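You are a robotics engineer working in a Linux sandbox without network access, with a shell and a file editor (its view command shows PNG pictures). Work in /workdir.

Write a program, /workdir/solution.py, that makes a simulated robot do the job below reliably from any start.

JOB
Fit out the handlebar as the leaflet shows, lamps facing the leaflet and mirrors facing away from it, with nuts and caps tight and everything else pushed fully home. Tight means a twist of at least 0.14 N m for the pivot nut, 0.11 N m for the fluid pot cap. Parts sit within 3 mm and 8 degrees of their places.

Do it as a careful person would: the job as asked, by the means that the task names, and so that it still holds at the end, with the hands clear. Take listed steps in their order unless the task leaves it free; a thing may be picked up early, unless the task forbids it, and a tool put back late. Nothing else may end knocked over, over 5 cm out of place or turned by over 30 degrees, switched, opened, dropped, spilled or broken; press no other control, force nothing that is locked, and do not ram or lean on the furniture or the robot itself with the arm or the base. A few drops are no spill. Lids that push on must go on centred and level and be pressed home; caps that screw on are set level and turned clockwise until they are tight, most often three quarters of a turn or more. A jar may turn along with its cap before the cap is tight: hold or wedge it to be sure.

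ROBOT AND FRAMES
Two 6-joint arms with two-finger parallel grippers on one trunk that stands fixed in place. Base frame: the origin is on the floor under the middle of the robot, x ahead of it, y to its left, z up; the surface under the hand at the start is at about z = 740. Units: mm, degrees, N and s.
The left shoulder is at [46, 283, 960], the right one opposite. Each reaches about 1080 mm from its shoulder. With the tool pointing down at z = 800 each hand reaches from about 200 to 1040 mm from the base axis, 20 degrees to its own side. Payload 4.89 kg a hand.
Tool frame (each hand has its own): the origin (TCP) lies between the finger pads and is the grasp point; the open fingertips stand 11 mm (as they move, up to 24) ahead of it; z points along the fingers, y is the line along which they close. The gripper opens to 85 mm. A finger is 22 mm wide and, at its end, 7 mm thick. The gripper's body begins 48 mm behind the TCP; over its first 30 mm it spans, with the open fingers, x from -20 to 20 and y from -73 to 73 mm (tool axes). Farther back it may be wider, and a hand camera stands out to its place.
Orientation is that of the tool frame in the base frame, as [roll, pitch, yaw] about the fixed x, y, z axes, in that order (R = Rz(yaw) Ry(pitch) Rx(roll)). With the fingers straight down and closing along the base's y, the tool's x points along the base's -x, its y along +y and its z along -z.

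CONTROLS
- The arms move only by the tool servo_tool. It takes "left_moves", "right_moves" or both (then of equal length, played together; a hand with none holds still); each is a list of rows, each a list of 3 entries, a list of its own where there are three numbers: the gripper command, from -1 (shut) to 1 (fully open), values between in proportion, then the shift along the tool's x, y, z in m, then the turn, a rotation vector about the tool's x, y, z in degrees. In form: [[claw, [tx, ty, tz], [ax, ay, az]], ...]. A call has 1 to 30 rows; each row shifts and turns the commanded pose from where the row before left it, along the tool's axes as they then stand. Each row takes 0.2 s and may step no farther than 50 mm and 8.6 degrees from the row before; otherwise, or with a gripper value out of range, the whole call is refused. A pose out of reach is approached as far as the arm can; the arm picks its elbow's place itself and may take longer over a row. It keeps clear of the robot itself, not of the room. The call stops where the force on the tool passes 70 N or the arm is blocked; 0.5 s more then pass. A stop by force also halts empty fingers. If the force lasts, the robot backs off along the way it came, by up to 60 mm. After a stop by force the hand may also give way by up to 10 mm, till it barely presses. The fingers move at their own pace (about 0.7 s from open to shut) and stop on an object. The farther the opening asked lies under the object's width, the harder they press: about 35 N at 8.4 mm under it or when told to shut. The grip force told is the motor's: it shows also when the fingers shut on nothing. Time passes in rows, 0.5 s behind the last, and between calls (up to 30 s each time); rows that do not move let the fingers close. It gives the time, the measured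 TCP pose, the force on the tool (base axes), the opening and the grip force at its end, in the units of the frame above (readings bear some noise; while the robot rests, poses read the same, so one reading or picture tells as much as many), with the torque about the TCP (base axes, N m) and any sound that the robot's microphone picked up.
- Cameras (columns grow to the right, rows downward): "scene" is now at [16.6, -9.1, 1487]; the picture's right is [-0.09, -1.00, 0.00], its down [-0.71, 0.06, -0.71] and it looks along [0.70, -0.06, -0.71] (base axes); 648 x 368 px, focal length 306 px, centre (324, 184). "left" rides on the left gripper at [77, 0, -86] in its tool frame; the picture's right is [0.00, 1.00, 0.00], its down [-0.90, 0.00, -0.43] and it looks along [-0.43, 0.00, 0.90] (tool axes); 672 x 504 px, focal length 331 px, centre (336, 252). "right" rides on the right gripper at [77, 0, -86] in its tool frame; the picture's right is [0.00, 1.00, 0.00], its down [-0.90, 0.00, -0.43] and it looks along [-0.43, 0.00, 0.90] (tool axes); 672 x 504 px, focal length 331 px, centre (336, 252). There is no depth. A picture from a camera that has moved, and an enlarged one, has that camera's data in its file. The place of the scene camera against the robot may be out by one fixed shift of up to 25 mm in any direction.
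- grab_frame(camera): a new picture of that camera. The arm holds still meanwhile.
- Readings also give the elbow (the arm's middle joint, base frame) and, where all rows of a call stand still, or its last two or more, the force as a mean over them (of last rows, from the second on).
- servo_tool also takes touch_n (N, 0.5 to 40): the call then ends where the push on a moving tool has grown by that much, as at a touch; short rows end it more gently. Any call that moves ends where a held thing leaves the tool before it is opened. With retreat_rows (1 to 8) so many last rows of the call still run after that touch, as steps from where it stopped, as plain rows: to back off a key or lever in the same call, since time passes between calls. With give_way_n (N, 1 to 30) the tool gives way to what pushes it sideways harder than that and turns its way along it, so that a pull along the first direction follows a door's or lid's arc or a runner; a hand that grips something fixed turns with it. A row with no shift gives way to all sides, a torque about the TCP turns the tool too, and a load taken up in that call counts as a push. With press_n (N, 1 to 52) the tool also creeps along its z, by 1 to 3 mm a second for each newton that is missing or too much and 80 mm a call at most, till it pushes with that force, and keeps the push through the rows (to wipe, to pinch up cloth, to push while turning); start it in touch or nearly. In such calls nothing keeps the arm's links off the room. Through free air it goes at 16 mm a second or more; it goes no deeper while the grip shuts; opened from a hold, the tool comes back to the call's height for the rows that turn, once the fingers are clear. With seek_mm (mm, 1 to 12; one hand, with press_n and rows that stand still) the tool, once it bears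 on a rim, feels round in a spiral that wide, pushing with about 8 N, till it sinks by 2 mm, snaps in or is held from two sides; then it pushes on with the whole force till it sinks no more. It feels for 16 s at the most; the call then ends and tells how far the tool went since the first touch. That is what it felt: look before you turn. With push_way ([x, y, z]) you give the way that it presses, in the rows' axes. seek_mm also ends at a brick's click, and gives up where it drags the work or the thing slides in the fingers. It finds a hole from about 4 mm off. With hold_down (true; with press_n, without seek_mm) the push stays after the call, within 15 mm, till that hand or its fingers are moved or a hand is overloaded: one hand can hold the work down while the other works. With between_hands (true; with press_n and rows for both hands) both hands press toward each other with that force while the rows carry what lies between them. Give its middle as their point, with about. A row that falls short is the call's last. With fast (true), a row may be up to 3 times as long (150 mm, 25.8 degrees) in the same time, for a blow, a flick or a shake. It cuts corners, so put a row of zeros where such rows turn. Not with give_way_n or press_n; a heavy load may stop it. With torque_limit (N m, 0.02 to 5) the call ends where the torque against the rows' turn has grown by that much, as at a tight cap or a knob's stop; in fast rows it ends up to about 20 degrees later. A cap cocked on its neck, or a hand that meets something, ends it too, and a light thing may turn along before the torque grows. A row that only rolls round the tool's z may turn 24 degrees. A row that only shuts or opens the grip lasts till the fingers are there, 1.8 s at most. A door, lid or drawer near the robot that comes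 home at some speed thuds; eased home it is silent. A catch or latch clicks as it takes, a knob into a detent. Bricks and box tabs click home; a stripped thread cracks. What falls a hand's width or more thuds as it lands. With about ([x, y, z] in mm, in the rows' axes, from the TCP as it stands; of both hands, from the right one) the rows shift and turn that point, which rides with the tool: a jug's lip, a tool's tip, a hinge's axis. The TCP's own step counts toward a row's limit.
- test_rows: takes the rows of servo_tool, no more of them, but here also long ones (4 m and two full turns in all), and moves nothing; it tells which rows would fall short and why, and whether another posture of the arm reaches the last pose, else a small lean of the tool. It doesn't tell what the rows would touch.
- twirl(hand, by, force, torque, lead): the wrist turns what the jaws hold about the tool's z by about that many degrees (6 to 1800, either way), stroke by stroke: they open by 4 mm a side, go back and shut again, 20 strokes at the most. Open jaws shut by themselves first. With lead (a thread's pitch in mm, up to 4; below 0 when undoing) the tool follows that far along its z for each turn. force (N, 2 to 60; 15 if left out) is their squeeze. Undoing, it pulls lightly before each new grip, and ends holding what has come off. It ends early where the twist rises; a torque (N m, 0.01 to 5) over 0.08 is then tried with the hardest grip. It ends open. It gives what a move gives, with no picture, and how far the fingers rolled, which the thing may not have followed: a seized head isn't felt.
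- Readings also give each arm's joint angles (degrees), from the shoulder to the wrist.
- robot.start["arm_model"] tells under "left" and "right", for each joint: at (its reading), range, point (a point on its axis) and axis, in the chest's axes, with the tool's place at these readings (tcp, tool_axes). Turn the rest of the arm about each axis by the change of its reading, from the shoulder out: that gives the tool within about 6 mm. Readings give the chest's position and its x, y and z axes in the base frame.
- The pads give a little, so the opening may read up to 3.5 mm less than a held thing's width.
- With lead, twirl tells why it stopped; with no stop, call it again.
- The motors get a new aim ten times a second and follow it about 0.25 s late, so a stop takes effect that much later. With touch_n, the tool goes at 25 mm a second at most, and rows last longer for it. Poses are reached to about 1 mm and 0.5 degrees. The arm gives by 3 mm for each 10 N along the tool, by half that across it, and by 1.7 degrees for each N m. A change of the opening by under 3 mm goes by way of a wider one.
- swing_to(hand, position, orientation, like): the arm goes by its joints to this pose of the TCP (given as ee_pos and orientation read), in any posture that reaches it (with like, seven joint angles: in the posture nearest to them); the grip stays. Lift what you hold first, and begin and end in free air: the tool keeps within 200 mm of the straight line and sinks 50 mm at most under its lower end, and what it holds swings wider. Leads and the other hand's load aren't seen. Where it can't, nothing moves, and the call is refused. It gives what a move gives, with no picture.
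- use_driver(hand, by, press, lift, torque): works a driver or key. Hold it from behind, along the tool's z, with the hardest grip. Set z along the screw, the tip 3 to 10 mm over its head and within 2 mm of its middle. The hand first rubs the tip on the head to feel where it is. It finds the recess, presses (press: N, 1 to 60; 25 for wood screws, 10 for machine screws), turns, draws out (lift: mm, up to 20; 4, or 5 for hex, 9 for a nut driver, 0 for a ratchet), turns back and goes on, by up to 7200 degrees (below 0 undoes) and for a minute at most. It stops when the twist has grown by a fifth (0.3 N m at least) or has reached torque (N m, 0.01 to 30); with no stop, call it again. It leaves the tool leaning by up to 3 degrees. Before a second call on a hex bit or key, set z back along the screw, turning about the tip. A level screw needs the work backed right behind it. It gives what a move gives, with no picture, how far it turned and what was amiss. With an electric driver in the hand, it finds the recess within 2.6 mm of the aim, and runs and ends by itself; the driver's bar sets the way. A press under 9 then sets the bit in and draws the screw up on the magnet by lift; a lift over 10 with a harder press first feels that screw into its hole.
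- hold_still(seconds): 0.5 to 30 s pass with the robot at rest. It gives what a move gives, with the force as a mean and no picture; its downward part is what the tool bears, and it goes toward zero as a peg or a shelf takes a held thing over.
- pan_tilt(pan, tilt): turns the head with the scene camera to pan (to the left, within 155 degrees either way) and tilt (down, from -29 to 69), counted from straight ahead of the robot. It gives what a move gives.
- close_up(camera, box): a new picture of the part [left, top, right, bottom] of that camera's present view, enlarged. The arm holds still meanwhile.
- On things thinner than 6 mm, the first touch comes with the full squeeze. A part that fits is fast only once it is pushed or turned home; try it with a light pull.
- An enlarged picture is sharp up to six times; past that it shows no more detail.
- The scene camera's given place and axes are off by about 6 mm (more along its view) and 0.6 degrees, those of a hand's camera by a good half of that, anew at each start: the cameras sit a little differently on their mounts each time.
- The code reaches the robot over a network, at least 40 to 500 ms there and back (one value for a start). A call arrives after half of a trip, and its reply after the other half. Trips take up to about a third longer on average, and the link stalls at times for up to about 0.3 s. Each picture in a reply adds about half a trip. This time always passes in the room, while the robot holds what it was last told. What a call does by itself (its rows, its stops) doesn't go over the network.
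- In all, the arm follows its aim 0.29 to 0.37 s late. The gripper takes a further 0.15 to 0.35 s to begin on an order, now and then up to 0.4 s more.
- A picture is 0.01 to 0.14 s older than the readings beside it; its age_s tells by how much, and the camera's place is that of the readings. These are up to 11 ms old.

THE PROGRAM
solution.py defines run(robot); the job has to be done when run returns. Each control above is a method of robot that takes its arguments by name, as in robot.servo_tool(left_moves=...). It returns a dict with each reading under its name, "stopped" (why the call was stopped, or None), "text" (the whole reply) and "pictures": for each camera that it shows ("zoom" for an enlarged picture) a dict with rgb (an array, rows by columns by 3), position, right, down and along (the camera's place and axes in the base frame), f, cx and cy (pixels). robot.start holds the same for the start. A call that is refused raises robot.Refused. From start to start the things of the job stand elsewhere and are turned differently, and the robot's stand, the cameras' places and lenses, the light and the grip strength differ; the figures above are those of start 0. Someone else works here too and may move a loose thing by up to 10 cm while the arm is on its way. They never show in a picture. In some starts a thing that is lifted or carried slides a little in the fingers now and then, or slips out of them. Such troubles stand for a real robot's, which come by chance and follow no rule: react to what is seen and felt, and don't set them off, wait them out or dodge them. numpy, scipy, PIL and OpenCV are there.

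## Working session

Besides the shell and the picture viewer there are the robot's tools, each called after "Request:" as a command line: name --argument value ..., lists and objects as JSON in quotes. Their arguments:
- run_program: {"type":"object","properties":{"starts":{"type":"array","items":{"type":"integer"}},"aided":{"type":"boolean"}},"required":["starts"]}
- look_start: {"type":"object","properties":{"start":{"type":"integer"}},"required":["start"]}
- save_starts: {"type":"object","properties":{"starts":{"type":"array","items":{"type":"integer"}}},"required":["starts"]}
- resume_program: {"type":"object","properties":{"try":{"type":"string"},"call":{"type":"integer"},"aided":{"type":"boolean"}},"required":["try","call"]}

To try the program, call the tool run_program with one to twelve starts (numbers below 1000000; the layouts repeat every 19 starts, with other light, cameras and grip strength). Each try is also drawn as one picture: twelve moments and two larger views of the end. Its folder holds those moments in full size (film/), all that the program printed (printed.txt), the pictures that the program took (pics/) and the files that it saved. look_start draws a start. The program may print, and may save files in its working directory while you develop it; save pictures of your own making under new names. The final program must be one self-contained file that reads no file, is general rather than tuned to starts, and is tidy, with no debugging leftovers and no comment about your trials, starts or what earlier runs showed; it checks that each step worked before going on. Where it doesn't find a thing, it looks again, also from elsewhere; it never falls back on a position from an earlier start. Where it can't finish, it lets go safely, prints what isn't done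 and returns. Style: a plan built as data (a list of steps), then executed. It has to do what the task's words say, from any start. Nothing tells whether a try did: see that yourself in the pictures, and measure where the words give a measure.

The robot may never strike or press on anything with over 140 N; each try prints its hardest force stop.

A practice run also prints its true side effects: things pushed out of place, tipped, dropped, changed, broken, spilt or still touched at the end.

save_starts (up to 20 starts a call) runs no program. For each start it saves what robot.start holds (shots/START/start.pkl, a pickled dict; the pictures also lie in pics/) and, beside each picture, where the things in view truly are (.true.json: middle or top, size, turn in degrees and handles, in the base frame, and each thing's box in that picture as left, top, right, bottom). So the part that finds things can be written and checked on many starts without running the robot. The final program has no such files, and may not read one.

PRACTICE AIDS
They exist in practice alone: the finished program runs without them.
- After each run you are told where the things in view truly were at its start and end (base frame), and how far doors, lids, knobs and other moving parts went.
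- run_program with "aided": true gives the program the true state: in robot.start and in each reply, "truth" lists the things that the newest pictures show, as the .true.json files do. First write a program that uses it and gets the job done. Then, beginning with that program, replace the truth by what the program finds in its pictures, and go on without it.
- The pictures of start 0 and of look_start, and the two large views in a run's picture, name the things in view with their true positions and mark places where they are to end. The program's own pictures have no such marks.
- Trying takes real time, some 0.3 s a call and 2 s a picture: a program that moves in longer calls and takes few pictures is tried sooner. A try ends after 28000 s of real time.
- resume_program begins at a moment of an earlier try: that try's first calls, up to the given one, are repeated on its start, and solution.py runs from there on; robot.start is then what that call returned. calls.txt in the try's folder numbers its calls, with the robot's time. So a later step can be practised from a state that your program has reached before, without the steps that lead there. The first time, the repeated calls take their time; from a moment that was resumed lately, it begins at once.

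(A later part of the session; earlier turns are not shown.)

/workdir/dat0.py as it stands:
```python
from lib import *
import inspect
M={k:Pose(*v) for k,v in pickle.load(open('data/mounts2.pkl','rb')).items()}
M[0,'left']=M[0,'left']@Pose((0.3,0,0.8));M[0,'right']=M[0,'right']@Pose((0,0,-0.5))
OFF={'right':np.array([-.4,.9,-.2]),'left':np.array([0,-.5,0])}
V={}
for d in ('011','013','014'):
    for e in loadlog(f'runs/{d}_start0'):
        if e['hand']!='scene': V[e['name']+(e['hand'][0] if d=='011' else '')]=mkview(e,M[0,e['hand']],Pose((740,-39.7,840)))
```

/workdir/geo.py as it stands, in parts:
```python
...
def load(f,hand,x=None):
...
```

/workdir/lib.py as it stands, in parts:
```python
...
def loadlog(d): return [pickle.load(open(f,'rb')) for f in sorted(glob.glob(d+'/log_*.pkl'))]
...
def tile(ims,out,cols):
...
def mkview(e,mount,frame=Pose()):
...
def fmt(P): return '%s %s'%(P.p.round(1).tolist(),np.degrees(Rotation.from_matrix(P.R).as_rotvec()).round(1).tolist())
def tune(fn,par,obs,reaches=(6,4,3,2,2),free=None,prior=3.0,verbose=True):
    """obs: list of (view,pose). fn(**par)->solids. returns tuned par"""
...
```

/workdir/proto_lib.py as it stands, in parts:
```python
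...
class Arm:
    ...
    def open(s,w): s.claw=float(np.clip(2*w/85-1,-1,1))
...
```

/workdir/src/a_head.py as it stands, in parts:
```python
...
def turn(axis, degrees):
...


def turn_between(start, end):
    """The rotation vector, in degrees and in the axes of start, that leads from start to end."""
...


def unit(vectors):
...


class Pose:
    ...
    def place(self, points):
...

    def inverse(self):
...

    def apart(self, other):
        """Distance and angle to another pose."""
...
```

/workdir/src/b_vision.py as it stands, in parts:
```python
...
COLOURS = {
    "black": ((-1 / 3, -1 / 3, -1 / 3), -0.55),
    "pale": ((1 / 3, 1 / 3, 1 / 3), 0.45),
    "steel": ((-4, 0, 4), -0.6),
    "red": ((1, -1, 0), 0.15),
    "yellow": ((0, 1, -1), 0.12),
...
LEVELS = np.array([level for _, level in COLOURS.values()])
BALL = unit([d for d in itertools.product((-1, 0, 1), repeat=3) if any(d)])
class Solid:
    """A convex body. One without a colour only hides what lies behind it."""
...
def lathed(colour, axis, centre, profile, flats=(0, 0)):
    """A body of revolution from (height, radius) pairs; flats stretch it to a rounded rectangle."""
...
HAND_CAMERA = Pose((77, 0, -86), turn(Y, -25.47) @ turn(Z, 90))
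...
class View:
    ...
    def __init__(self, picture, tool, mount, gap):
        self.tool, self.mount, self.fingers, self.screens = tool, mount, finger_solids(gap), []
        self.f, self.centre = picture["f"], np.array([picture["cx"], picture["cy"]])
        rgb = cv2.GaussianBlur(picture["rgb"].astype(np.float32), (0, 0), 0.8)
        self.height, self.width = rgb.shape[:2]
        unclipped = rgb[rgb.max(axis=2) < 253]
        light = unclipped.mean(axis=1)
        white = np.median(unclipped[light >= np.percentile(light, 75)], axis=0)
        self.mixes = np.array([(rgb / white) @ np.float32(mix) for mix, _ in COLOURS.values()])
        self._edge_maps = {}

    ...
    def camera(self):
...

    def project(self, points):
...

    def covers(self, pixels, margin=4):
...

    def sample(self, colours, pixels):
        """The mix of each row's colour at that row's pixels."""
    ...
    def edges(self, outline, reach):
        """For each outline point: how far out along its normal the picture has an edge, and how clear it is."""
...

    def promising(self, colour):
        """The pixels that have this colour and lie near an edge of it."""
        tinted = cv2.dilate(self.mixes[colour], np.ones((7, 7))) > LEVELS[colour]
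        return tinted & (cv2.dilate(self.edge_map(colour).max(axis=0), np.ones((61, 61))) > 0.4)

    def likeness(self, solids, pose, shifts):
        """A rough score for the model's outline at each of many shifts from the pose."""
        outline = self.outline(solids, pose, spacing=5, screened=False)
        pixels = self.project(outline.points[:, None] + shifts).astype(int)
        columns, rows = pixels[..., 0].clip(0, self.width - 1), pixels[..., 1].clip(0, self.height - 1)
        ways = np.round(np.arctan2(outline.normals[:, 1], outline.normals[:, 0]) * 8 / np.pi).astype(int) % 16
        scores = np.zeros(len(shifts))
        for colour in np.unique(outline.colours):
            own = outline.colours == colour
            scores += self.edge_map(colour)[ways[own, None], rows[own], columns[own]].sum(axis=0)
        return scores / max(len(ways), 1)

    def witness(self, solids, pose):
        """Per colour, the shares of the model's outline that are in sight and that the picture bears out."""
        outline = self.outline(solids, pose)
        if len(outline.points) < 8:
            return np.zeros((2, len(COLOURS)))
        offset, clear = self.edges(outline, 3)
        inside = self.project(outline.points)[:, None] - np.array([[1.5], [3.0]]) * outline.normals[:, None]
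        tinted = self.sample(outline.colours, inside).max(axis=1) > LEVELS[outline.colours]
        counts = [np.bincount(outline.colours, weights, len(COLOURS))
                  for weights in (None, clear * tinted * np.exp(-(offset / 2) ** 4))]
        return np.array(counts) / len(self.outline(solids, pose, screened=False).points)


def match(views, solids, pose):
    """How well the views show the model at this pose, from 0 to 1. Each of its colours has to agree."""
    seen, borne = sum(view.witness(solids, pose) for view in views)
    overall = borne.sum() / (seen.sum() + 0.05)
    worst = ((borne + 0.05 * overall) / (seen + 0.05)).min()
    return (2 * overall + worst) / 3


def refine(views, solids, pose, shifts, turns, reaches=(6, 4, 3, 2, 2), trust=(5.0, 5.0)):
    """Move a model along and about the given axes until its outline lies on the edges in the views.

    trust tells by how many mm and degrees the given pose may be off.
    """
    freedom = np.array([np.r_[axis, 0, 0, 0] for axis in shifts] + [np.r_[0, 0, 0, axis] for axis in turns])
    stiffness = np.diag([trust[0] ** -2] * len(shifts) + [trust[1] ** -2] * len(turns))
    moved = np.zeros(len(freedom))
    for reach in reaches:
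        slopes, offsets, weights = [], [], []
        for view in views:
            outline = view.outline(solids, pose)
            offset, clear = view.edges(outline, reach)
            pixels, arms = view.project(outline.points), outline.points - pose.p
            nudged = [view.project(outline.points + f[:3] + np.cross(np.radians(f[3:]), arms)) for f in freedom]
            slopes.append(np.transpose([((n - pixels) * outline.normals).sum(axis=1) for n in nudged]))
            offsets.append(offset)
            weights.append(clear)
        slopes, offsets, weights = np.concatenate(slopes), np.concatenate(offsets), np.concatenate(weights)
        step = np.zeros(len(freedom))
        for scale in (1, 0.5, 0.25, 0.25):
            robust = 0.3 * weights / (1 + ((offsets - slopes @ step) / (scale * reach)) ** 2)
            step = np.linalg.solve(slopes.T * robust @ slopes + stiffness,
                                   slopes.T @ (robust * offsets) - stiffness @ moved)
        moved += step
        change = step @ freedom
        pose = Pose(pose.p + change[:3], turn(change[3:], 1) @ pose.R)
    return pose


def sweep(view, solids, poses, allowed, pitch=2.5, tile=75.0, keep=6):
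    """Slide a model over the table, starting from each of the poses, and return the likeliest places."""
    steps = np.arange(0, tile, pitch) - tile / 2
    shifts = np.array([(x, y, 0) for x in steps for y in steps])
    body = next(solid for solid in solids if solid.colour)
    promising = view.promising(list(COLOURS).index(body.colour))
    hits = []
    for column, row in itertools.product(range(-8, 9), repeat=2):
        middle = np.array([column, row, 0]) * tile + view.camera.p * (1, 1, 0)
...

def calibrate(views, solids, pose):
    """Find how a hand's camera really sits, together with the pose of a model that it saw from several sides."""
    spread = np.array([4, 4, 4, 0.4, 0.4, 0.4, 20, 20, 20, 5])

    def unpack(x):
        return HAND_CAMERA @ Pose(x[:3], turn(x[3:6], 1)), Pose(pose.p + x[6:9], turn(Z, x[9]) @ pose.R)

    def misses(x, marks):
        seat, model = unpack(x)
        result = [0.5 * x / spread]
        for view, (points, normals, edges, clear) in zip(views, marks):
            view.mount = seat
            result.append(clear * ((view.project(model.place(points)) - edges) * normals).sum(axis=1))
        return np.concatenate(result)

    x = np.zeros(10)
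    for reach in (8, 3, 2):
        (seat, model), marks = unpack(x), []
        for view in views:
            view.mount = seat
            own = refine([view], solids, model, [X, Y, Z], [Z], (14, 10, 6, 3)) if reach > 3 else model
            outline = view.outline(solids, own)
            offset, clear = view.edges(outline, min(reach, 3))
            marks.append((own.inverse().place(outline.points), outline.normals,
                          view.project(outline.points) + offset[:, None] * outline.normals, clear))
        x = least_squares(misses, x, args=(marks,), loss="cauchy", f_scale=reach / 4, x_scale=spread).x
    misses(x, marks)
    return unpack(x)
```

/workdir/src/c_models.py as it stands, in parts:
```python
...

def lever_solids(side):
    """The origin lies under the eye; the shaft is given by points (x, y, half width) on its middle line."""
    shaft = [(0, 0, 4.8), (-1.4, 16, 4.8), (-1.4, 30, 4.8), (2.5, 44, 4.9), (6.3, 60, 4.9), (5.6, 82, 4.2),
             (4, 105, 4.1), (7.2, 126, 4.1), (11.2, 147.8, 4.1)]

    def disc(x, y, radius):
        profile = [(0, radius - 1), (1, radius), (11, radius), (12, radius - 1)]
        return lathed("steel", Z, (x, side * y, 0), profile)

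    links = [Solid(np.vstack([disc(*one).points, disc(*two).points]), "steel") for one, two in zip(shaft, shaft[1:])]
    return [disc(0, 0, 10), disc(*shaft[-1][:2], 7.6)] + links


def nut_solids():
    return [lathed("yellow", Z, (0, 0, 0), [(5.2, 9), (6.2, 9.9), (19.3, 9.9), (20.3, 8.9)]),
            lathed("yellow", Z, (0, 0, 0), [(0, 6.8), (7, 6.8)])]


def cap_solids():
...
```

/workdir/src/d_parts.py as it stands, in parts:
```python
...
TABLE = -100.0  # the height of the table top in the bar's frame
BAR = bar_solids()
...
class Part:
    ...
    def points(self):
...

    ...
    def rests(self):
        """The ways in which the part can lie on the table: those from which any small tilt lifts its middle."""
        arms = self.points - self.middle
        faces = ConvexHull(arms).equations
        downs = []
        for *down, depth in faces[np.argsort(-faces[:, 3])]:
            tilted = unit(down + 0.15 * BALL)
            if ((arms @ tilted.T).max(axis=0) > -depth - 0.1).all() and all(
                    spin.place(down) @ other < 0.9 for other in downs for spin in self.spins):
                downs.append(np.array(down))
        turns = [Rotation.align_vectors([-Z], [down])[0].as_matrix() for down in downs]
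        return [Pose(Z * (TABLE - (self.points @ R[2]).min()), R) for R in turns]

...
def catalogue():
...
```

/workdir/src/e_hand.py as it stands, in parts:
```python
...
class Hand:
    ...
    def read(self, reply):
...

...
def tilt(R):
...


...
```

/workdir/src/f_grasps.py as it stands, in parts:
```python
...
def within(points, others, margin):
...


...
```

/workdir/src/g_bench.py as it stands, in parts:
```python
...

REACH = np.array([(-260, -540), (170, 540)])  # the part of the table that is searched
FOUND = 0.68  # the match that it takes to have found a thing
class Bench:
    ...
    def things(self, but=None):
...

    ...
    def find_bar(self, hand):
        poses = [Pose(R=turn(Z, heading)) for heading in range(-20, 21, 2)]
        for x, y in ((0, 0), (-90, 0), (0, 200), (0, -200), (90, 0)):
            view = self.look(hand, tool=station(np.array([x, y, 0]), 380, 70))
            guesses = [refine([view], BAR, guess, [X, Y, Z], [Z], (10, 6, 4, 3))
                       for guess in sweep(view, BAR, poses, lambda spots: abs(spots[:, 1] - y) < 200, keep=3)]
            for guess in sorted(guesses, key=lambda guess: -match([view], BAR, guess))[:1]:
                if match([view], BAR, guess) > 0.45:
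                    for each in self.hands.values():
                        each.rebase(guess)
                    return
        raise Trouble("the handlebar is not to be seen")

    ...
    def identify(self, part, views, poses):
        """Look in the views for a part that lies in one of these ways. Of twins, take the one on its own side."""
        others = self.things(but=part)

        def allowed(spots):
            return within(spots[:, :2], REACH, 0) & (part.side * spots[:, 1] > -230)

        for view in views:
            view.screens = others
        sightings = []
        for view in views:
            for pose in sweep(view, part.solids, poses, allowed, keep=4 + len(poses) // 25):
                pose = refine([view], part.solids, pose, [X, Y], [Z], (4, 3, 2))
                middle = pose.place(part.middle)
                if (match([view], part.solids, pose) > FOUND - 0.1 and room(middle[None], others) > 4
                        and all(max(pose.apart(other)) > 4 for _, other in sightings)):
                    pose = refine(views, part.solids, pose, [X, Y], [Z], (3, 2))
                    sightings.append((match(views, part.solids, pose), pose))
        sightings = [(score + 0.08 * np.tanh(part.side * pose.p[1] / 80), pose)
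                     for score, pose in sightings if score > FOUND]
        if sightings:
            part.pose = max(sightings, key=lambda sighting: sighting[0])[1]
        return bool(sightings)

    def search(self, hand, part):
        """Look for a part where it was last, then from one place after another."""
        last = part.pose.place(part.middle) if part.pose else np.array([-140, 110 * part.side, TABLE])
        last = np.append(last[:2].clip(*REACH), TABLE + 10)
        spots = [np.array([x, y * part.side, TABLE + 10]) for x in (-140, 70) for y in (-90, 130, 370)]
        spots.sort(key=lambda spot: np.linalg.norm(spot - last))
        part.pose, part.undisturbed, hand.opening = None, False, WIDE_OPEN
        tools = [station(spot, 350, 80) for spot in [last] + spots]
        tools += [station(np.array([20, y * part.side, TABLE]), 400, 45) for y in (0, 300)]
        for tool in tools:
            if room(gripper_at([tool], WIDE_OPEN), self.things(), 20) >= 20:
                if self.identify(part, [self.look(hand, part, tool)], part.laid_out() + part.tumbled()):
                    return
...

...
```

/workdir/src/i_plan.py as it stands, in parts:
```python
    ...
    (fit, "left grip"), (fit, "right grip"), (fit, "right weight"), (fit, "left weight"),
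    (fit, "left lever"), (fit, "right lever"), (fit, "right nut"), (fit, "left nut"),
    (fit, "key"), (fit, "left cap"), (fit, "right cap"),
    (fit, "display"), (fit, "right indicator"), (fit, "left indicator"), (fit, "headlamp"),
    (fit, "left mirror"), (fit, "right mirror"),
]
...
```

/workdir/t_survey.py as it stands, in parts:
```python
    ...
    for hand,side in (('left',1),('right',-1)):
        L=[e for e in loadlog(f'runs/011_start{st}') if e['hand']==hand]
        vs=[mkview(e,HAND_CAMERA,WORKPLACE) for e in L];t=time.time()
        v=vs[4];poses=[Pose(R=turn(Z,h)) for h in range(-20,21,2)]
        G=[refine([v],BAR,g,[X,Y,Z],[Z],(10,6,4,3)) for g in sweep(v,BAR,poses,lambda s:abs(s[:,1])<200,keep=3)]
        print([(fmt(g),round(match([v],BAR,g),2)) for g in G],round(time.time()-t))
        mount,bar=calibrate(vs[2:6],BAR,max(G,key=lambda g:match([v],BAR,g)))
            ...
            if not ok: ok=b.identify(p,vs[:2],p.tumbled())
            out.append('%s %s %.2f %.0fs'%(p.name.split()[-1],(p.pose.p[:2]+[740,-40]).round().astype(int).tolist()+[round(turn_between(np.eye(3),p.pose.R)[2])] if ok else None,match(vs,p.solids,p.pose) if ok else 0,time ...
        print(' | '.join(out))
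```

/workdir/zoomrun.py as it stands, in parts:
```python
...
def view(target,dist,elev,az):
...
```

View /tmp/a.png

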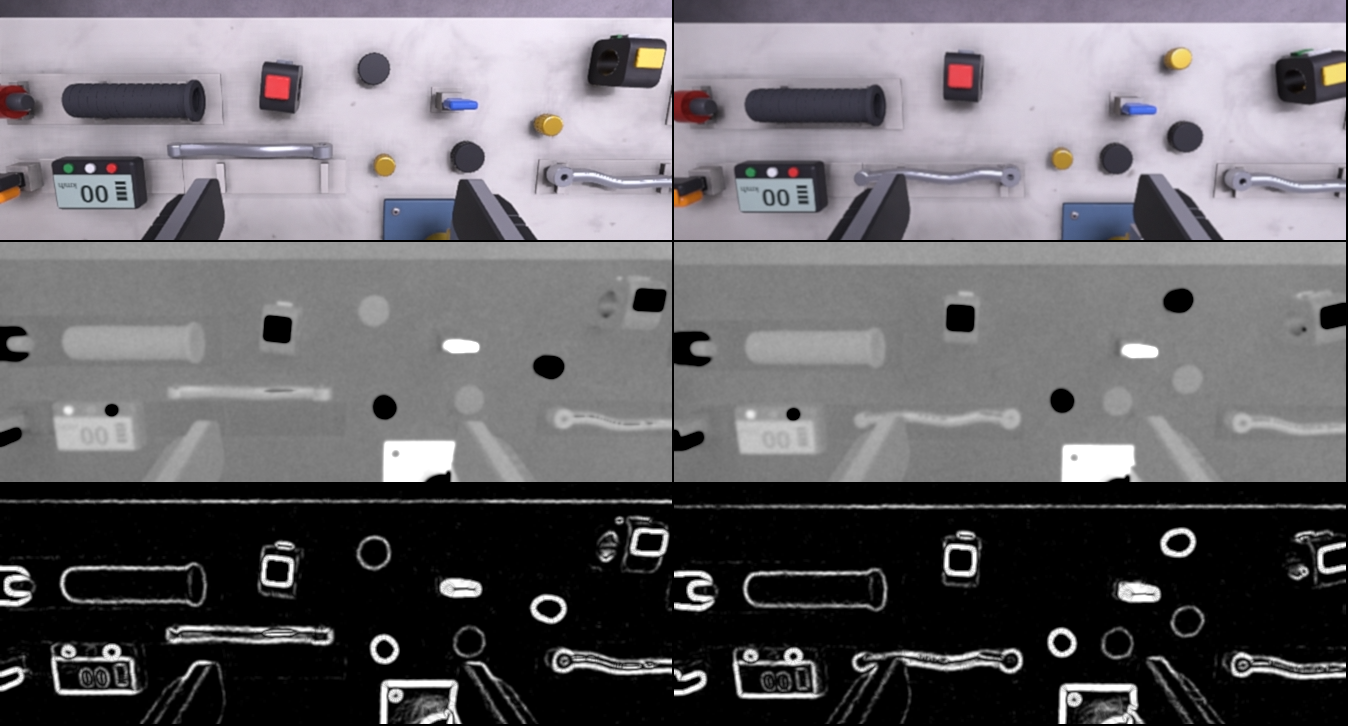

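```bash
cd /workdir; python3 - <<'E'
s=open('src/b_vision.py').read()
s=s.replace('"steel": ((-4, 0, 4), -0.6)','"steel": ((-4, 0, 4), 0.05)')
a=s.index('    def promising');b=s.index('    def likeness')
s=s[:a]+'''    def lookup(self, image, points):
        """What an image of the picture's size holds where these points appear."""
        pixels = self.project(points).astype(int)
        return image[..., pixels[..., 1].clip(0, self.height - 1), pixels[..., 0].clip(0, self.width - 1)]

    def tinted(self, solids):
        """The pixels that have one of the model's colours."""
        colours = [list(COLOURS).index(colour) for colour in {solid.colour for solid in solids} if colour]
        return np.any([cv2.dilate(self.mixes[c], np.ones((7, 7))) > LEVELS[c] + 0.03 for c in colours], axis=0)

    def unexplained(self):
        """The pixels that show neither the fingers nor a thing that is known already."""
        image = np.ones((self.height, self.width), np.uint8)
        for pose, solids in [(self.tool, self.fingers)] + self.screens:
            for solid in (s for s in solids if s.colour != "blue"):
                pixels = self.project(pose.place(solid.points)).clip(-5000, 5000).astype(np.int32)
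                cv2.fillConvexPoly(image, cv2.convexHull(pixels), 0)
        return cv2.erode(image, np.ones((7, 7))) > 0

'''+s[b:]
a=s.index('    def witness');b=s.index('def refine')
s=s[:a]+'''    def witness(self, solids, pose):
        """The share of the model's outline that is in sight, and how well the picture bears it out.

        Each of the model's colours has to agree, and a glimpse of the model does not count in full.
        """
        outline = self.outline(solids, pose)
        if len(outline.points) < 8:
            return 0.0, 0.0
        offset, clear = self.edges(outline, 3)
        inside = self.project(outline.points)[:, None] - np.array([[1.5], [3.0]]) * outline.normals[:, None]
        tinted = self.sample(outline.colours, inside).max(axis=1) > LEVELS[outline.colours]
        borne = clear * tinted * np.exp(-(offset / 2) ** 4)
        worst = ((np.bincount(outline.colours, borne) + 5 * borne.mean()) / (np.bincount(outline.colours) + 5)).min()
        seen = len(borne) / len(self.outline(solids, pose, screened=False).points)
        return seen, min(1, seen / 0.4) * (2 * borne.mean() + worst) / 3


def match(views, solids, pose):
    """How well the views show the model at this pose, from 0 to 1. Near and open views count most."""
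    seen, scores = np.transpose([view.witness(solids, pose) for view in views])
    distances = np.array([view.camera.apart(pose)[0] for view in views])
    return np.average(scores, weights=(seen + 1e-3) ** 2 / distances ** 4)


'''+s[b:]
a=s.index('def sweep');b=s.index('def calibrate')
s=s[:a]+'''def sweep(view, solids, poses, area, keep=4, pitch=2.5, tile=80):
    """Slide a model over an area, in each of the poses, and return the likeliest places."""
    grid = np.array([(x, y, 0) for x in np.arange(*area[:, 0], pitch) for y in np.arange(*area[:, 1], pitch)])
    grid = grid[view.covers(view.project(grid + poses[0].p), -40)]
    centres = np.array([solid.points.mean(axis=0) for solid in solids if solid.colour])
    tinted, unexplained = view.tinted(solids), view.unexplained()
    hits = []
    for pose in poses:
        shifts = grid
        for centre in pose.place(centres):
            shifts = shifts[view.lookup(tinted, shifts + centre)]
        shifts = shifts[view.lookup(unexplained & tinted, shifts[:, None] + pose.place(centres)).mean(axis=1) > 0.3]
        shifts = shifts[view.covers(view.project(shifts + pose.place(centres.mean(axis=0))), 8)]
        tiles = (shifts // tile) @ (100, 1, 0)
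        for number in np.unique(tiles):
            near = shifts[tiles == number]
            scores = view.likeness(solids, pose + near.mean(axis=0), near - near.mean(axis=0))
            hits.append((scores.max(), pose + near[scores.argmax()]))
    best = []
    for _, pose in sorted(hits, key=lambda hit: -hit[0]):
        if len(best) < keep and all(pose.apart(other)[0] > 8 or pose.apart(other)[1] > 25 for other in best):
            best.append(pose)
    return best


'''+s[b:]
open('src/b_vision.py','w').write(s)
s=open('src/d_parts.py').read()
s=s.replace("tilted = unit(down + 0.15 * BALL)","tilted = unit(down + np.vstack([0.15 * BALL, 0.35 * BALL]))")
open('src/d_parts.py','w').write(s)
s=open('src/g_bench.py').read()
s=s.replace('''        others = self.things(but=part)

        def allowed(spots):
            return within(spots[:, :2], REACH, 0) & (part.side * spots[:, 1] > -230)

''','''        others, area = self.things(but=part), np.sort(REACH * (1, part.side), axis=0)
''')
s=s.replace("poses, allowed, keep=4 + len(poses) // 25)","poses, area, keep=3 + len(poses) // 40)")
s=s.replace("REACH = np.array([(-260, -540), (170, 540)])  # the part of the table that is searched","REACH = np.array([(-245, -230), (170, 540)])  # where the left hand searches; the right one's area mirrors it")
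s=s.replace("last = np.append(last[:2].clip(*REACH), TABLE + 10)","last = np.append(last[:2], TABLE + 10)")
s=s.replace('''            guesses = [refine([view], BAR, guess, [X, Y, Z], [Z], (10, 6, 4, 3))
                       for guess in sweep(view, BAR, poses, lambda spots: abs(spots[:, 1] - y) < 200, keep=3)]
''','''            guesses = [refine([view], BAR, guess, [X, Y, Z], [Z], (10, 6, 4, 3))
                       for guess in sweep(view, BAR, poses, np.array([(x - 100, y - 120), (x + 100, y + 120)]))]
''')
open('src/g_bench.py','w').write(s)
s=open('t_survey.py').read()
s=s.replace("lambda s:abs(s[:,1])<200,keep=3","np.array([(-100,-120),(100,120)])").replace("print([(fmt(g),round(match([v],BAR,g),2)) for g in G],round(time.time()-t))","print([float(round(match([v],BAR,g),2)) for g in G],round(time.time()-t),end=' ')")
s=s.replace("[round(turn_between(np.eye(3),p.pose.R)[2])]","[round(turn_between(np.eye(3),p.pose.R)[2]),round(tilt(-p.pose.R))]")
open('t_survey.py','w').write(s)
E
(timeout 400 python3 -u t_survey.py 0 5 10 > /tmp/o1 2>&1 &) ; timeout 400 python3 -u t_survey.py 8 12 17; sleep 20; cat /tmp/o1
```

```text
start 8
[0.91, 0.22, 0.11, 0.12] 9 [40.1, -40.3, 0.9] [0.0, 0.0, 0.3] 0.83 10
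key [580, -40, 0, 0] 0.83 1s | headlamp [660, 299, 0, 0] 0.86 1s | pod [640, 8, -1, 0] 0.77 2s | grip [580, 260, 0, 0] 0.93 1s | weight [582, 372, 0, 0] 0.81 1s | lever [655, -159, 0, 180] 0.39 48s | nut [544, 88, 0, 0] 0.84 0s | cap [554, 22, 0, 0] 0.94 1s | indicator [659, 389, 0, 0] 0.83 1s | mirror None 0.00 10s
[0.87, 0.87, 0.13, 0.19] 8 [40.0, -40.0, 2.0] [0.0, 0.0, 0.0] 0.81 9
display [658, -378, 0, 0] 0.82 5s | pod [567, -202, -10, 0] 0.87 2s | grip [579, -338, 0, 0] 0.93 2s | weight [580, -451, 1, 0] 0.85 1s | lever None 0.00 21s | nut [651, -52, 0, 0] 0.88 1s | cap [642, -102, -1, 0] 0.98 1s | indicator [657, -468, 1, 0] 0.93 2s | mirror [844, -420, 0, 0] 0.83 2s
start 12
[0.89, 0.23, 0.16, 0.16] 9 [40.0, -40.0, -0.2] [0.0, 0.0, 0.2] 0.82 10
key [580, -40, 1, 0] 0.85 1s | headlamp [659, 298, -1, 0] 0.92 1s | pod [558, 141, -13, 0] 0.89 2s | grip [580, 259, 0, 0] 0.87 1s | weight [581, 371, 2, 0] 0.73 1s | lever [656, 71, -2, 0] 0.39 19s | nut [715, 91, 0, 0] 0.88 0s | cap [584, 34, 0, 0] 0.96 1s | indicator [659, 388, 0, 0] 0.84 1s | mirror None 0.00 15s
[0.88, 0.27, 0.2, 0.14] 8 [40.0, -40.1, 0.8] [0.0, 0.0, 0.0] 0.83 9
display [658, -378, 0, 0] 0.82 5s | pod [573, -196, 0, 0] 0.91 2s | grip [579, -338, 0, 0] 0.92 2s | weight [580, -451, -1, 0] 0.88 1s | lever [653, -153, -6, 0] 0.72 2s | nut [537, -121, 1, 0] 0.98 1s | cap [593, -106, 1, 0] 0.98 1s | indicator [657, -468, 1, 0] 0.95 2s | mirror [844, -420, 0, 0] 0.90 2s
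start 17
[0.91, 0.22, 0.16, 0.23] 8 [40.0, -40.2, 0.6] [0.0, 0.0, 0.1] 0.84 9
key [580, -40, 0, 0] 0.88 1s | headlamp [659, 298, 0, 0] 0.95 1s | pod [552, 148, -15, 0] 0.92 2s | grip [580, 258, 0, 0] 0.95 2s | weight [581, 371, 1, 0] 0.77 1s | lever [656, -162, 0, 180] 0.35 17s | nut [559, 65, 0, 0] 0.97 0s | cap [628, 21, -2, 0] 0.99 1s | indicator [659, 388, -1, 0] 0.90 2s | mirror None 0.00 16s
[0.87, 0.22, 0.2, 0.18] 8 [39.9, -40.1, -0.8] [0.0, 0.0, -0.0] 0.81 9
display [658, -378, 0, 0] 0.96 5s | pod [563, -204, -23, 0] 0.93 2s | grip [579, -338, 0, 0] 0.95 2s | weight [580, -451, -1, 0] 0.91 1s | lever [662, 89, 0, 180] 0.27 22s | nut [556, -136, 0, 0] 0.96 1s | cap [622, -85, 0, 0] 0.99 1s | indicator [658, -468, 0, 0] 0.94 2s | mirror [845, -420, 0, 0] 0.89 2s
start 0
[0.91, 0.24, 0.17, 0.26] 9 [39.8, -40.2, 0.9] [0.0, 0.0, 0.2] 0.84 10
key [580, -40, 0, 0] 0.83 1s | headlamp [660, 298, 0, 0] 0.84 2s | pod [553, 127, 13, 0] 0.87 2s | grip [580, 259, 0, 0] 0.92 2s | weight [582, 372, 1, 0] 0.79 1s | lever [660, 76, -1, 0] 0.42 21s | nut [536, 5, 0, 0] 0.89 0s | cap [612, 21, 1, 0] 0.93 1s | indicator [659, 388, -1, 0] 0.82 2s | mirror None 0.00 15s
[0.87, 0.19, 0.13, 0.17] 8 [40.1, -40.2, -0.4] [0.0, 0.0, 0.1] 0.82 9
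display [657, -378, 0, 0] 0.78 5s | pod [551, -198, -5, 0] 0.87 2s | grip [579, -338, 0, 0] 0.89 2s | weight [579, -450, 1, 0] 0.79 1s | lever [652, -155, -4, 0] 0.68 3s | nut [633, -103, 0, 0] 0.86 1s | cap [635, -47, 0, 0] 0.95 1s | indicator [657, -468, 1, 0] 0.89 2s | mirror [844, -420, 0, 0] 0.75 2s
start 5
[0.89, 0.21, 0.19, 0.16] 8 [39.8, -39.9, 0.0] [0.0, 0.0, -0.3] 0.85 9
key [580, -40, 0, 0] 0.87 1s | headlamp [657, 298, -1, 0] 0.89 1s | pod [557, 113, -30, 0] 0.84 2s | grip [578, 257, 0, 0] 0.89 1s | weight [578, 369, -2, 0] 0.74 1s | lever [658, 71, 0, 0] 0.39 21s | nut [650, 13, 1, 0] 0.90 0s | cap [545, 12, 0, 0] 0.97 1s | indicator [656, 388, 0, 0] 0.86 1s | mirror None 0.00 16s
[0.86, 0.24, 0.19, 0.13] 8 [39.8, -40.2, 0.9] [0.0, 0.0, 0.2] 0.82 9
display [657, -378, 0, 0] 0.79 5s | pod [564, -208, 6, 0] 0.93 2s | grip [579, -338, 0, 0] 0.94 2s | weight [579, -450, 0, 0] 0.89 1s | lever [657, -155, -6, 0] 0.72 2s | nut [533, -161, 0, 0] 0.96 1s | cap [644, -100, -1, 0] 1.00 1s | indicator [657, -468, 1, 0] 0.91 1s | mirror [844, -420, -1, 0] 0.87 2s
start 10
[0.88, 0.16, 0.25, 0.14] 8 [39.9, -39.9, 1.4] [0.0, 0.0, -0.1] 0.85 9
key [580, -40, 0, 0] 0.89 1s | headlamp [658, 298, 1, 0] 0.87 1s | pod [544, 116, -2, 0] 0.92 2s | grip [579, 258, 0, 0] 0.96 1s | weight [580, 370, -1, 0] 0.79 1s | lever [656, 75, 0, 0] 0.71 2s | nut [604, 59, 0, 0] 0.96 0s | cap [638, -17, 0, 0] 0.99 1s | indicator [657, 388, 1, 0] 0.84 1s | mirror None 0.00 13s
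[0.86, 0.18, 0.14, 0.13] 8 [39.9, -40.2, 0.3] [0.0, 0.0, 0.2] 0.81 9
display [657, -378, 0, 0] 0.81 5s | pod [566, -200, -7, 0] 0.89 2s | grip [579, -337, 0, 0] 0.90 2s | weight [579, -450, 2, 0] 0.82 1s | lever None 0.00 22s | nut [644, -102, -1, 0] 0.85 1s | cap [549, -114, 0, 0] 0.97 1s | indicator [656, -468, 1, 0] 0.95 1s | mirror [843, -420, 0, 0] 0.77 2s
```

```bash
cd /workdir; cat > /tmp/t.py <<'E'
from lib import *
MM={k:Pose(*v) for k,v in pickle.load(open('data/mounts2.pkl','rb')).items()}
B=Pose((740,-40,840))
P=catalogue();ims=[]
def ov(v,S,pose,label):
    o=v.outline(S,pose);off,cl=v.edges(o,3);uv=v.project(o.points)
    inside=uv[:,None]-np.array([[1.5],[3.0]])*o.normals[:,None];ti=v.sample(o.colours,inside).max(1)>LEVELS[o.colours]
    c=(uv.max(0)+uv.min(0))/2;s=3;M=np.array([[s,0,330-.5-s*(c[0]-.5)],[0,s,60-.5-s*(c[1]-.5)]])
    im=cv2.warpAffine(v.rgb[:,:,::-1].copy(),M,(660,120),flags=cv2.INTER_CUBIC)
    for q,k,t,f in zip((uv-c)*s+[330,60],cl,ti,off): cv2.circle(im,(int(q[0]),int(q[1])),1,(0,0,255) if not t else (0,255,255) if k<.6 else (255,0,0) if abs(f)>1.5 else (0,255,0),-1)
    cv2.putText(im,label+' %.2f %.2f'%v.witness(S,pose),(3,12),0,.45,(255,0,255));return im
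for st,hand,pose in ((0,'left',Pose((-84,116,-91))),(8,'left',Pose((-84,116,-91))),(17,'right',Pose((-87,-115,-91),turn(Z,-4))),(10,'right',None)):
    L=[e for e in loadlog(f'runs/011_start{st}') if e['hand']==hand];p=P[hand+' lever']
    vs=[mkview(e,MM[st,hand],B) for e in L[:2]]
    if pose is None:
        c=[]
        for r in p.rests[2:]:
            for h in range(-180,180,90):
              for dy in (-10,0,10):
                q=Pose(R=turn(Z,h))@r
                if q.R[1,1]<.9: continue
                q=refine(vs,p.solids,Pose((-110,-122+dy,q.p[2]),q.R),[X,Y],[Z],(10,6,4,3,2));c.append((match(vs,p.solids,q),q));print(round(c[-1][0],2),fmt(q))
        pose=max(c,key=lambda c:c[0])[1]
    pose=refine(vs,p.solids,pose,[X,Y],[Z]);print(fmt(pose))
    ims+=[ov(v,p.solids,pose,f'{st} {hand}') for v in vs]
tile(ims,'/tmp/a.png',2)
L=[e for e in loadlog(f'runs/011_start0') if e['hand']=='left'];v=mkview(L[6],MM[0,'left'],B);p=P['left mirror'];q=Pose((104.6,380,-94))
C=q.place([s.points.mean(0) for s in p.solids if s.colour]);print(v.lookup(v.tinted(p.solids),C),v.lookup(v.unexplained(),C),v.witness(p.solids,q))
E
python3 /tmp/t.py
```

```text
[-83.4, 115.7, -91.0] [0.0, 0.0, -0.5]
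[-83.3, 116.0, -91.0] [0.0, 0.0, -0.1]
[-89.0, -115.4, -91.0] [0.0, 0.0, -3.2]
0.66 [-103.6, -124.4, -90.0] [4.1, -89.9, -4.2]
0.65 [-103.6, -124.1, -90.0] [4.1, -89.9, -4.2]
0.54 [-103.2, -113.4, -90.0] [3.9, -89.9, -4.4]
0.61 [-116.1, -124.6, -90.0] [-2.6, 90.0, -2.8]
0.62 [-116.0, -124.3, -90.0] [-2.5, 90.0, -2.8]
0.57 [-114.1, -112.1, -90.0] [-1.6, 90.0, -3.7]
[-103.4, -124.2, -90.0] [4.0, -89.9, -4.3]
[ True  True False] [ True  True  True] (1.0, np.float64(0.812807101342262))
```

View /tmp/a.png

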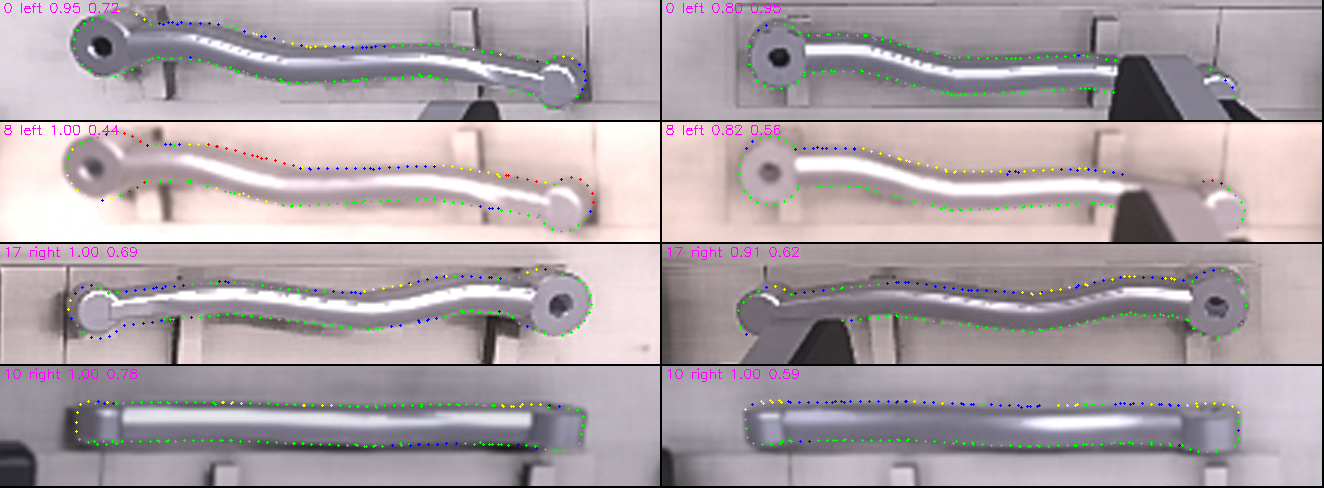

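```bash
cd /workdir; python3 - <<'E'
s=open('src/b_vision.py').read()
s=s.replace('''        self.mixes = np.array([(rgb / white) @ np.float32(mix) for mix, _ in COLOURS.values()])
''','''        balanced = np.where(rgb < 250, rgb / white, (rgb / white).max(axis=2, keepdims=True))
        self.mixes = np.array([balanced @ np.float32(mix) for mix, _ in COLOURS.values()])
''')
s=s.replace('''        shifts = grid
        for centre in pose.place(centres):
            shifts = shifts[view.lookup(tinted, shifts + centre)]
        shifts = shifts[view.lookup(unexplained & tinted, shifts[:, None] + pose.place(centres)).mean(axis=1) > 0.3]
        shifts = shifts[view.covers(view.project(shifts + pose.place(centres.mean(axis=0))), 8)]
''','''        shifts = grid[view.lookup(tinted, grid + pose.place(centres[0]))]
        shifts = shifts[view.covers(view.project(shifts + pose.place(centres.mean(axis=0))), 8)]
        shares = view.lookup(masks, shifts[:, None] + pose.place(centres)).mean(axis=2)
        shifts = shifts[(shares[0] > 0.65) & (shares[1] > 0.3)]
''')
s=s.replace('''    tinted, unexplained = view.tinted(solids), view.unexplained()
''','''    tinted = view.tinted(solids)
    masks = np.array([tinted, tinted & view.unexplained()])
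''')
open('src/b_vision.py','w').write(s)
E
cat > /tmp/t.py <<'E'
from lib import *
MM={k:Pose(*v) for k,v in pickle.load(open('data/mounts2.pkl','rb')).items()}
B=Pose((740,-40,840))
def lev(side,t=6,dr=0,eye=10,tip=7.6,f=0.35):
    shaft = [(0, 0, 4.8), (-1.4, 16, 4.8), (-1.4, 30, 4.8), (2.5, 44, 4.9), (6.3, 60, 4.9), (5.6, 82, 4.2),(4, 105, 4.1), (7.2, 126, 4.1), (11.2, 147.8, 4.1)]
    def disc(x, y, r): return lathed("steel", Z, (x, side * y, 0), [(0, r - 1), (1, r), (11, r), (12, r - 1)])
    def ball(x, y, r): r+=dr;return lathed("steel", Z, (x, side * y, 6), [(-t, r*f), (-.7*t,r*(.6+.4*f)),(0, r),(.7*t,r*(.6+.4*f)), (t, r*f)]).points
    return [disc(0, 0, eye), disc(*shaft[-1][:2], tip)]+[Solid(np.vstack([ball(*a),ball(*b)]),"steel") for a,b in zip(shaft,shaft[1:])]
E_=[(st,hand,[e for e in loadlog(f'runs/011_start{st}') if e['hand']==hand][:2]) for st in (0,5,8,10,12,17) for hand in ('left','right') if (st,hand)!=(10,'right')]
G={0:-4,5:-6,8:-2,12:-6,17:-3}
for k,lv in ((0,0.03),(0.07,-0.17),(0.15,-0.4),(0.25,-0.7)):
  COLOURS['steel']=((-4-k,-k,4-k),lv);LEVELS[2]=lv
  VS=[(st,hand,[mkview(e,MM[st,hand],B) for e in L]) for st,hand,L in E_]
  for par in (dict(),dict(t=5,dr=0),dict(t=5.5,dr=0.4)):
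    out=[];pp=[]
    for st,hand,vs in VS:
        S=lev(1 if hand=='left' else -1,**par)
        q=Pose((-84,116,-91)) if hand=='left' else Pose((-87,-115,-91),turn(Z,G[st]))
        q=refine(vs,S,q,[X,Y],[Z],(8,6,4,3,2));out.append(match(vs,S,q))
        if hand=='left': pp.append([*q.p[:2],turn_between(np.eye(3),q.R)[2]])
    print(k,par,np.round(out,2),np.mean(pp,0).round(1),np.std(pp,0).round(2))
E
timeout 500 python3 /tmp/t.py
```

```text
0 {} [0.76 0.81 0.72 0.77 0.87 0.84 0.67 0.83 0.84 0.84 0.89] [-83.7 114.5  -1.1] [1.95 0.69 0.94]
0 {'t': 5, 'dr': 0} [0.7  0.8  0.71 0.76 0.87 0.84 0.61 0.81 0.83 0.85 0.89] [-83.8 114.3  -1.3] [1.97 0.64 0.97]
0 {'t': 5.5, 'dr': 0.4} [0.81 0.83 0.74 0.76 0.86 0.81 0.77 0.83 0.87 0.83 0.89] [-83.6 114.5  -0.8] [1.79 0.67 0.66]
0.07 {} [0.73 0.77 0.67 0.69 0.89 0.87 0.69 0.76 0.83 0.84 0.88] [-84.4 114.6  -1.3] [1.73 0.54 0.87]
0.07 {'t': 5, 'dr': 0} [0.62 0.73 0.66 0.64 0.89 0.87 0.62 0.69 0.79 0.82 0.85] [-84.4 114.3  -1.7] [1.75 0.5  0.94]
0.07 {'t': 5.5, 'dr': 0.4} [0.81 0.82 0.71 0.73 0.88 0.86 0.79 0.79 0.87 0.86 0.91] [-84.3 114.5  -1. ] [1.66 0.5  0.6 ]
0.15 {} [0.68 0.56 0.66 0.66 0.86 0.79 0.65 0.7  0.74 0.77 0.81] [-84.8 114.7  -1.2] [1.79 0.63 0.88]
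0.15 {'t': 5, 'dr': 0} [0.61 0.49 0.66 0.64 0.85 0.77 0.62 0.62 0.7  0.69 0.75] [-84.7 114.7  -1.8] [1.82 0.5  1.08]
0.15 {'t': 5.5, 'dr': 0.4} [0.76 0.72 0.74 0.68 0.87 0.82 0.73 0.76 0.8  0.83 0.87] [-84.5 114.6  -0.8] [1.66 0.6  0.45]
0.25 {} [0.61 0.49 0.63 0.64 0.71 0.67 0.6  0.62 0.64 0.69 0.63] [-85.3 114.8  -0.9] [1.18 0.95 0.6 ]
0.25 {'t': 5, 'dr': 0} [0.57 0.51 0.61 0.62 0.65 0.61 0.57 0.56 0.63 0.63 0.61] [-85.5 114.9  -1.4] [1.02 1.03 0.94]
0.25 {'t': 5.5, 'dr': 0.4} [0.71 0.54 0.71 0.66 0.7  0.7  0.69 0.69 0.72 0.76 0.65] [-85.  114.6  -0.8] [1.17 0.63 0.37]
```

```bash
cd /workdir; sed -i 's/"steel": ((-4, 0, 4), 0.05)/"steel": ((-4, 0, 4), 0.03)/' src/b_vision.py; cat > /tmp/t.py <<'E'
from dat0 import *
B=Pose((740,-39.7,840))
YS=(0,16,30,44,60,82,105,126,147.8)
par=dict(t=5.6,f=.45,eye=10,tip=7.6,ty=147.8,tt=6,**{f'x{i}':x for i,x in enumerate((0,-1.4,-1.4,2.5,6.3,5.6,4,7.2,11.2))},**{f'r{i}':r+.4 for i,r in enumerate((4.8,4.8,4.8,4.9,4.9,4.2,4.1,4.1,4.1))})
def lev(side,t,f,eye,tip,ty,tt,**k):
    shaft=[(k[f'x{i}'],y if i<8 else ty,k[f'r{i}']) for i,y in enumerate(YS)]
    def disc(x, y, r,h): return lathed("steel", Z, (x, side * y, 6), [(-h, r - 1), (1-h, r), (h-1, r), (h, r - 1)])
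    def ball(x, y, r): return lathed("steel", Z, (x, side * y, 6), [(-t, r*f), (-.6*t,r*(.75+.25*f)),(0, r),(.6*t,r*(.75+.25*f)), (t, r*f)]).points
    return [disc(0, 0, eye,6), disc(*shaft[-1][:2], tip,tt)]+[Solid(np.vstack([ball(*a),ball(*b)]),"steel") for a,b in zip(shaft,shaft[1:])]
# mirror right views into left handedness by using improper poses
Mi=np.diag([1.,-1,1])
groups=[([V['levL above'],V['v0l'],V['v1l']],Pose((-84,116,-91)),1),([V['levR above'],V['v0r'],V['v1r'],V['v4r']],Pose((-88.5,-115.5,-91),turn(Z,-4)),-1)]
for st in (5,12,17,10):
    for hand,side in (('left',1),('right',-1)):
        L=[e for e in loadlog(f'runs/011_start{st}') if e['hand']==hand];vs=[mkview(e,HAND_CAMERA,B) for e in L]
        m,bar=calibrate(vs[2:6],BAR,Pose())
        for v in vs: v.mount=m;v.tool=bar.inverse()@v.tool
        q=Pose((-84,116,-91)) if side>0 else Pose((-87,-115,-91),turn(Z,-5))
        if (st,side)==(10,-1): continue
        groups.append(([vs[i] for i in (0,1,4)],q,side))
for it in range(3):
    obs=[]
    for n,(vs,q,side) in enumerate(groups):
        S=lev(side,**par);q=refine(vs,S,q,[X,Y],[Z],(6,4,3,2));groups[n]=(vs,q,side)
        if it in (0,2): print(side,fmt(q),[round(float(v.witness(S,q)[1]),2) for v in vs])
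        obs+=[(v,q if side>0 else Pose(q.p,q.R@Mi)) for v in vs]
    par=tune(lambda **p:lev(1,**p),par,obs,reaches=(3,2),free=[k for k in par if k not in('x0','x8','f','r0')],prior=1.0)
E
timeout 550 python3 /tmp/t.py
```

```text
1 [-83.8, 115.1, -91.0] [0.0, 0.0, -0.5] [0.66, 0.76, 0.93]
-1 [-88.0, -115.6, -91.0] [0.0, 0.0, -3.8] [0.6, 0.77, 0.9, 0.79]
1 [-84.5, 114.3, -91.0] [0.0, 0.0, -0.2] [0.75, 0.91, 0.82]
-1 [-82.4, -115.5, -91.0] [0.0, 0.0, -6.7] [0.75, 0.73, 0.87]
1 [-86.4, 114.1, -91.0] [0.0, 0.0, -1.6] [0.74, 0.9, 0.77]
-1 [-87.1, -113.0, -91.0] [0.0, 0.0, -6.3] [0.85, 0.79, 0.82]
1 [-83.0, 115.5, -91.0] [0.0, 0.0, -0.2] [0.59, 0.66, 0.83]
-1 [-87.5, -115.3, -91.0] [0.0, 0.0, -3.9] [0.82, 0.8, 0.87]
1 [-83.6, 114.9, -91.0] [0.0, 0.0, -0.1] [0.85, 0.87, 0.63]
{'t': 5.9, 'eye': 9.4, 'tip': 7.3, 'ty': 148.0, 'tt': 6.3, 'x1': -1.5, 'x2': -1.7, 'x3': 2.6, 'x4': 6.8, 'x5': 5.6, 'x6': 3.7, 'x7': 7.0, 'r1': 5.8, 'r2': 5.3, 'r3': 5.5, 'r4': 5.1, 'r5': 5.1, 'r6': 4.7, 'r7': 4.9, 'r8': 4.1} med 0.6 weak []
{'t': 6.0, 'eye': 9.2, 'tip': 7.3, 'ty': 148.1, 'tt': 6.4, 'x1': -1.5, 'x2': -1.6, 'x3': 2.6, 'x4': 6.7, 'x5': 5.7, 'x6': 3.9, 'x7': 6.8, 'r1': 5.9, 'r2': 5.3, 'r3': 5.6, 'r4': 5.2, 'r5': 5.2, 'r6': 4.9, 'r7': 4.8, 'r8': 4.2} med 0.53 weak []
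1 [-83.8, 114.2, -91.0] [0.0, 0.0, -0.1] [0.8, 0.67, 0.89]
-1 [-87.8, -115.1, -91.0] [0.0, 0.0, -3.9] [0.66, 0.81, 0.88, 0.81]
1 [-84.6, 114.5, -91.0] [0.0, 0.0, -0.4] [0.76, 0.94, 0.89]
-1 [-82.5, -115.2, -91.0] [0.0, 0.0, -6.6] [0.8, 0.73, 0.89]
1 [-86.6, 113.5, -91.0] [0.0, 0.0, -1.6] [0.68, 0.89, 0.87]
-1 [-87.1, -112.7, -91.0] [0.0, 0.0, -6.3] [0.86, 0.73, 0.87]
1 [-83.4, 115.0, -91.0] [0.0, 0.0, -0.4] [0.54, 0.61, 0.87]
-1 [-87.6, -115.0, -91.0] [0.0, 0.0, -3.8] [0.79, 0.7, 0.89]
1 [-83.9, 114.7, -91.0] [0.0, 0.0, -0.2] [0.83, 0.9, 0.77]
{'t': 6.0, 'eye': 9.2, 'tip': 7.3, 'ty': 148.3, 'tt': 6.4, 'x1': -1.4, 'x2': -1.5, 'x3': 2.5, 'x4': 6.8, 'x5': 5.7, 'x6': 3.9, 'x7': 6.8, 'r1': 5.9, 'r2': 5.3, 'r3': 5.6, 'r4': 5.2, 'r5': 5.2, 'r6': 5.0, 'r7': 4.8, 'r8': 4.2} med 0.53 weak []
```

```bash
cd /workdir; python3 - <<'E'
s=open('src/c_models.py').read()
a=s.index('def lever_solids');b=s.index('def nut_solids')
s=s[:a]+'''def lever_solids(side):
    """The origin lies under the eye; the shaft is given by points (x, y, half width) on its middle line."""
    shaft = [(0, 0, 5.5), (-1.5, 16, 5.6), (-1.5, 30, 5.3), (2.5, 44, 5.5), (6.8, 60, 5.2), (5.7, 82, 5.1),
             (3.9, 105, 4.9), (6.8, 126, 4.8), (11.2, 148, 4.3)]

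    def disc(x, y, radius):
        return lathed("steel", Z, (x, side * y, 0), [(0, radius - 1), (1, radius), (11, radius), (12, radius - 1)])

    def bead(x, y, radius):
        profile = [(6 + way * height, share * radius) for height, share in ((2, 1), (4.3, 0.78), (6, 0.4))
                   for way in (1, -1)]
        return lathed("steel", Z, (x, side * y, 0), profile).points

    links = [Solid(np.vstack([bead(*one), bead(*two)]), "steel") for one, two in zip(shaft, shaft[1:])]
    return [disc(0, 0, 9.7), disc(*shaft[-1][:2], 7.4)] + links


'''+s[b:]
open('src/c_models.py','w').write(s)
E
cat > /tmp/t.py <<'E'
from dat0 import *
P=catalogue();ims=[]
for n,p,q in (('levL above','left lever',Pose((-84,115,-91))),('levR above','right lever',Pose((-88,-115.3,-91),turn(Z,-4)))):
    v=V[n];S=P[p].solids;q=refine([v],S,q,[X,Y],[Z]);print(fmt(q),v.witness(S,q))
    o=v.outline(S,q);off,cl=v.edges(o,3);uv=v.project(o.points)
    inside=uv[:,None]-np.array([[1.5],[3.0]])*o.normals[:,None];ti=v.sample(o.colours,inside).max(1)>LEVELS[o.colours]
    for base in (v.rgb[:,:,::-1],cv2.cvtColor(np.clip(128+v.mixes[2]*250,0,255).astype(np.uint8),8)):
        im=cv2.resize(base[:320,280:410],None,fx=2,fy=2,interpolation=cv2.INTER_CUBIC)
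        for u,k,t,f in zip((uv-[280,0])*2,cl,ti,off): cv2.circle(im,(int(u[0]),int(u[1])),1,(0,0,255) if not t else (0,255,255) if k<.6 else (255,0,0) if abs(f)>1.5 else (0,255,0),-1)
        ims.append(im)
tile(ims,'/tmp/a.png',4)
E
timeout 550 python3 /tmp/t.py
```

```text
[-84.2, 113.6, -91.0] [0.0, 0.0, -0.1] (0.6676300578034682, np.float64(0.8699400605932212))
[-88.2, -114.5, -91.0] [0.0, 0.0, -3.4] (0.6637426900584795, np.float64(0.7329042712993953))
```

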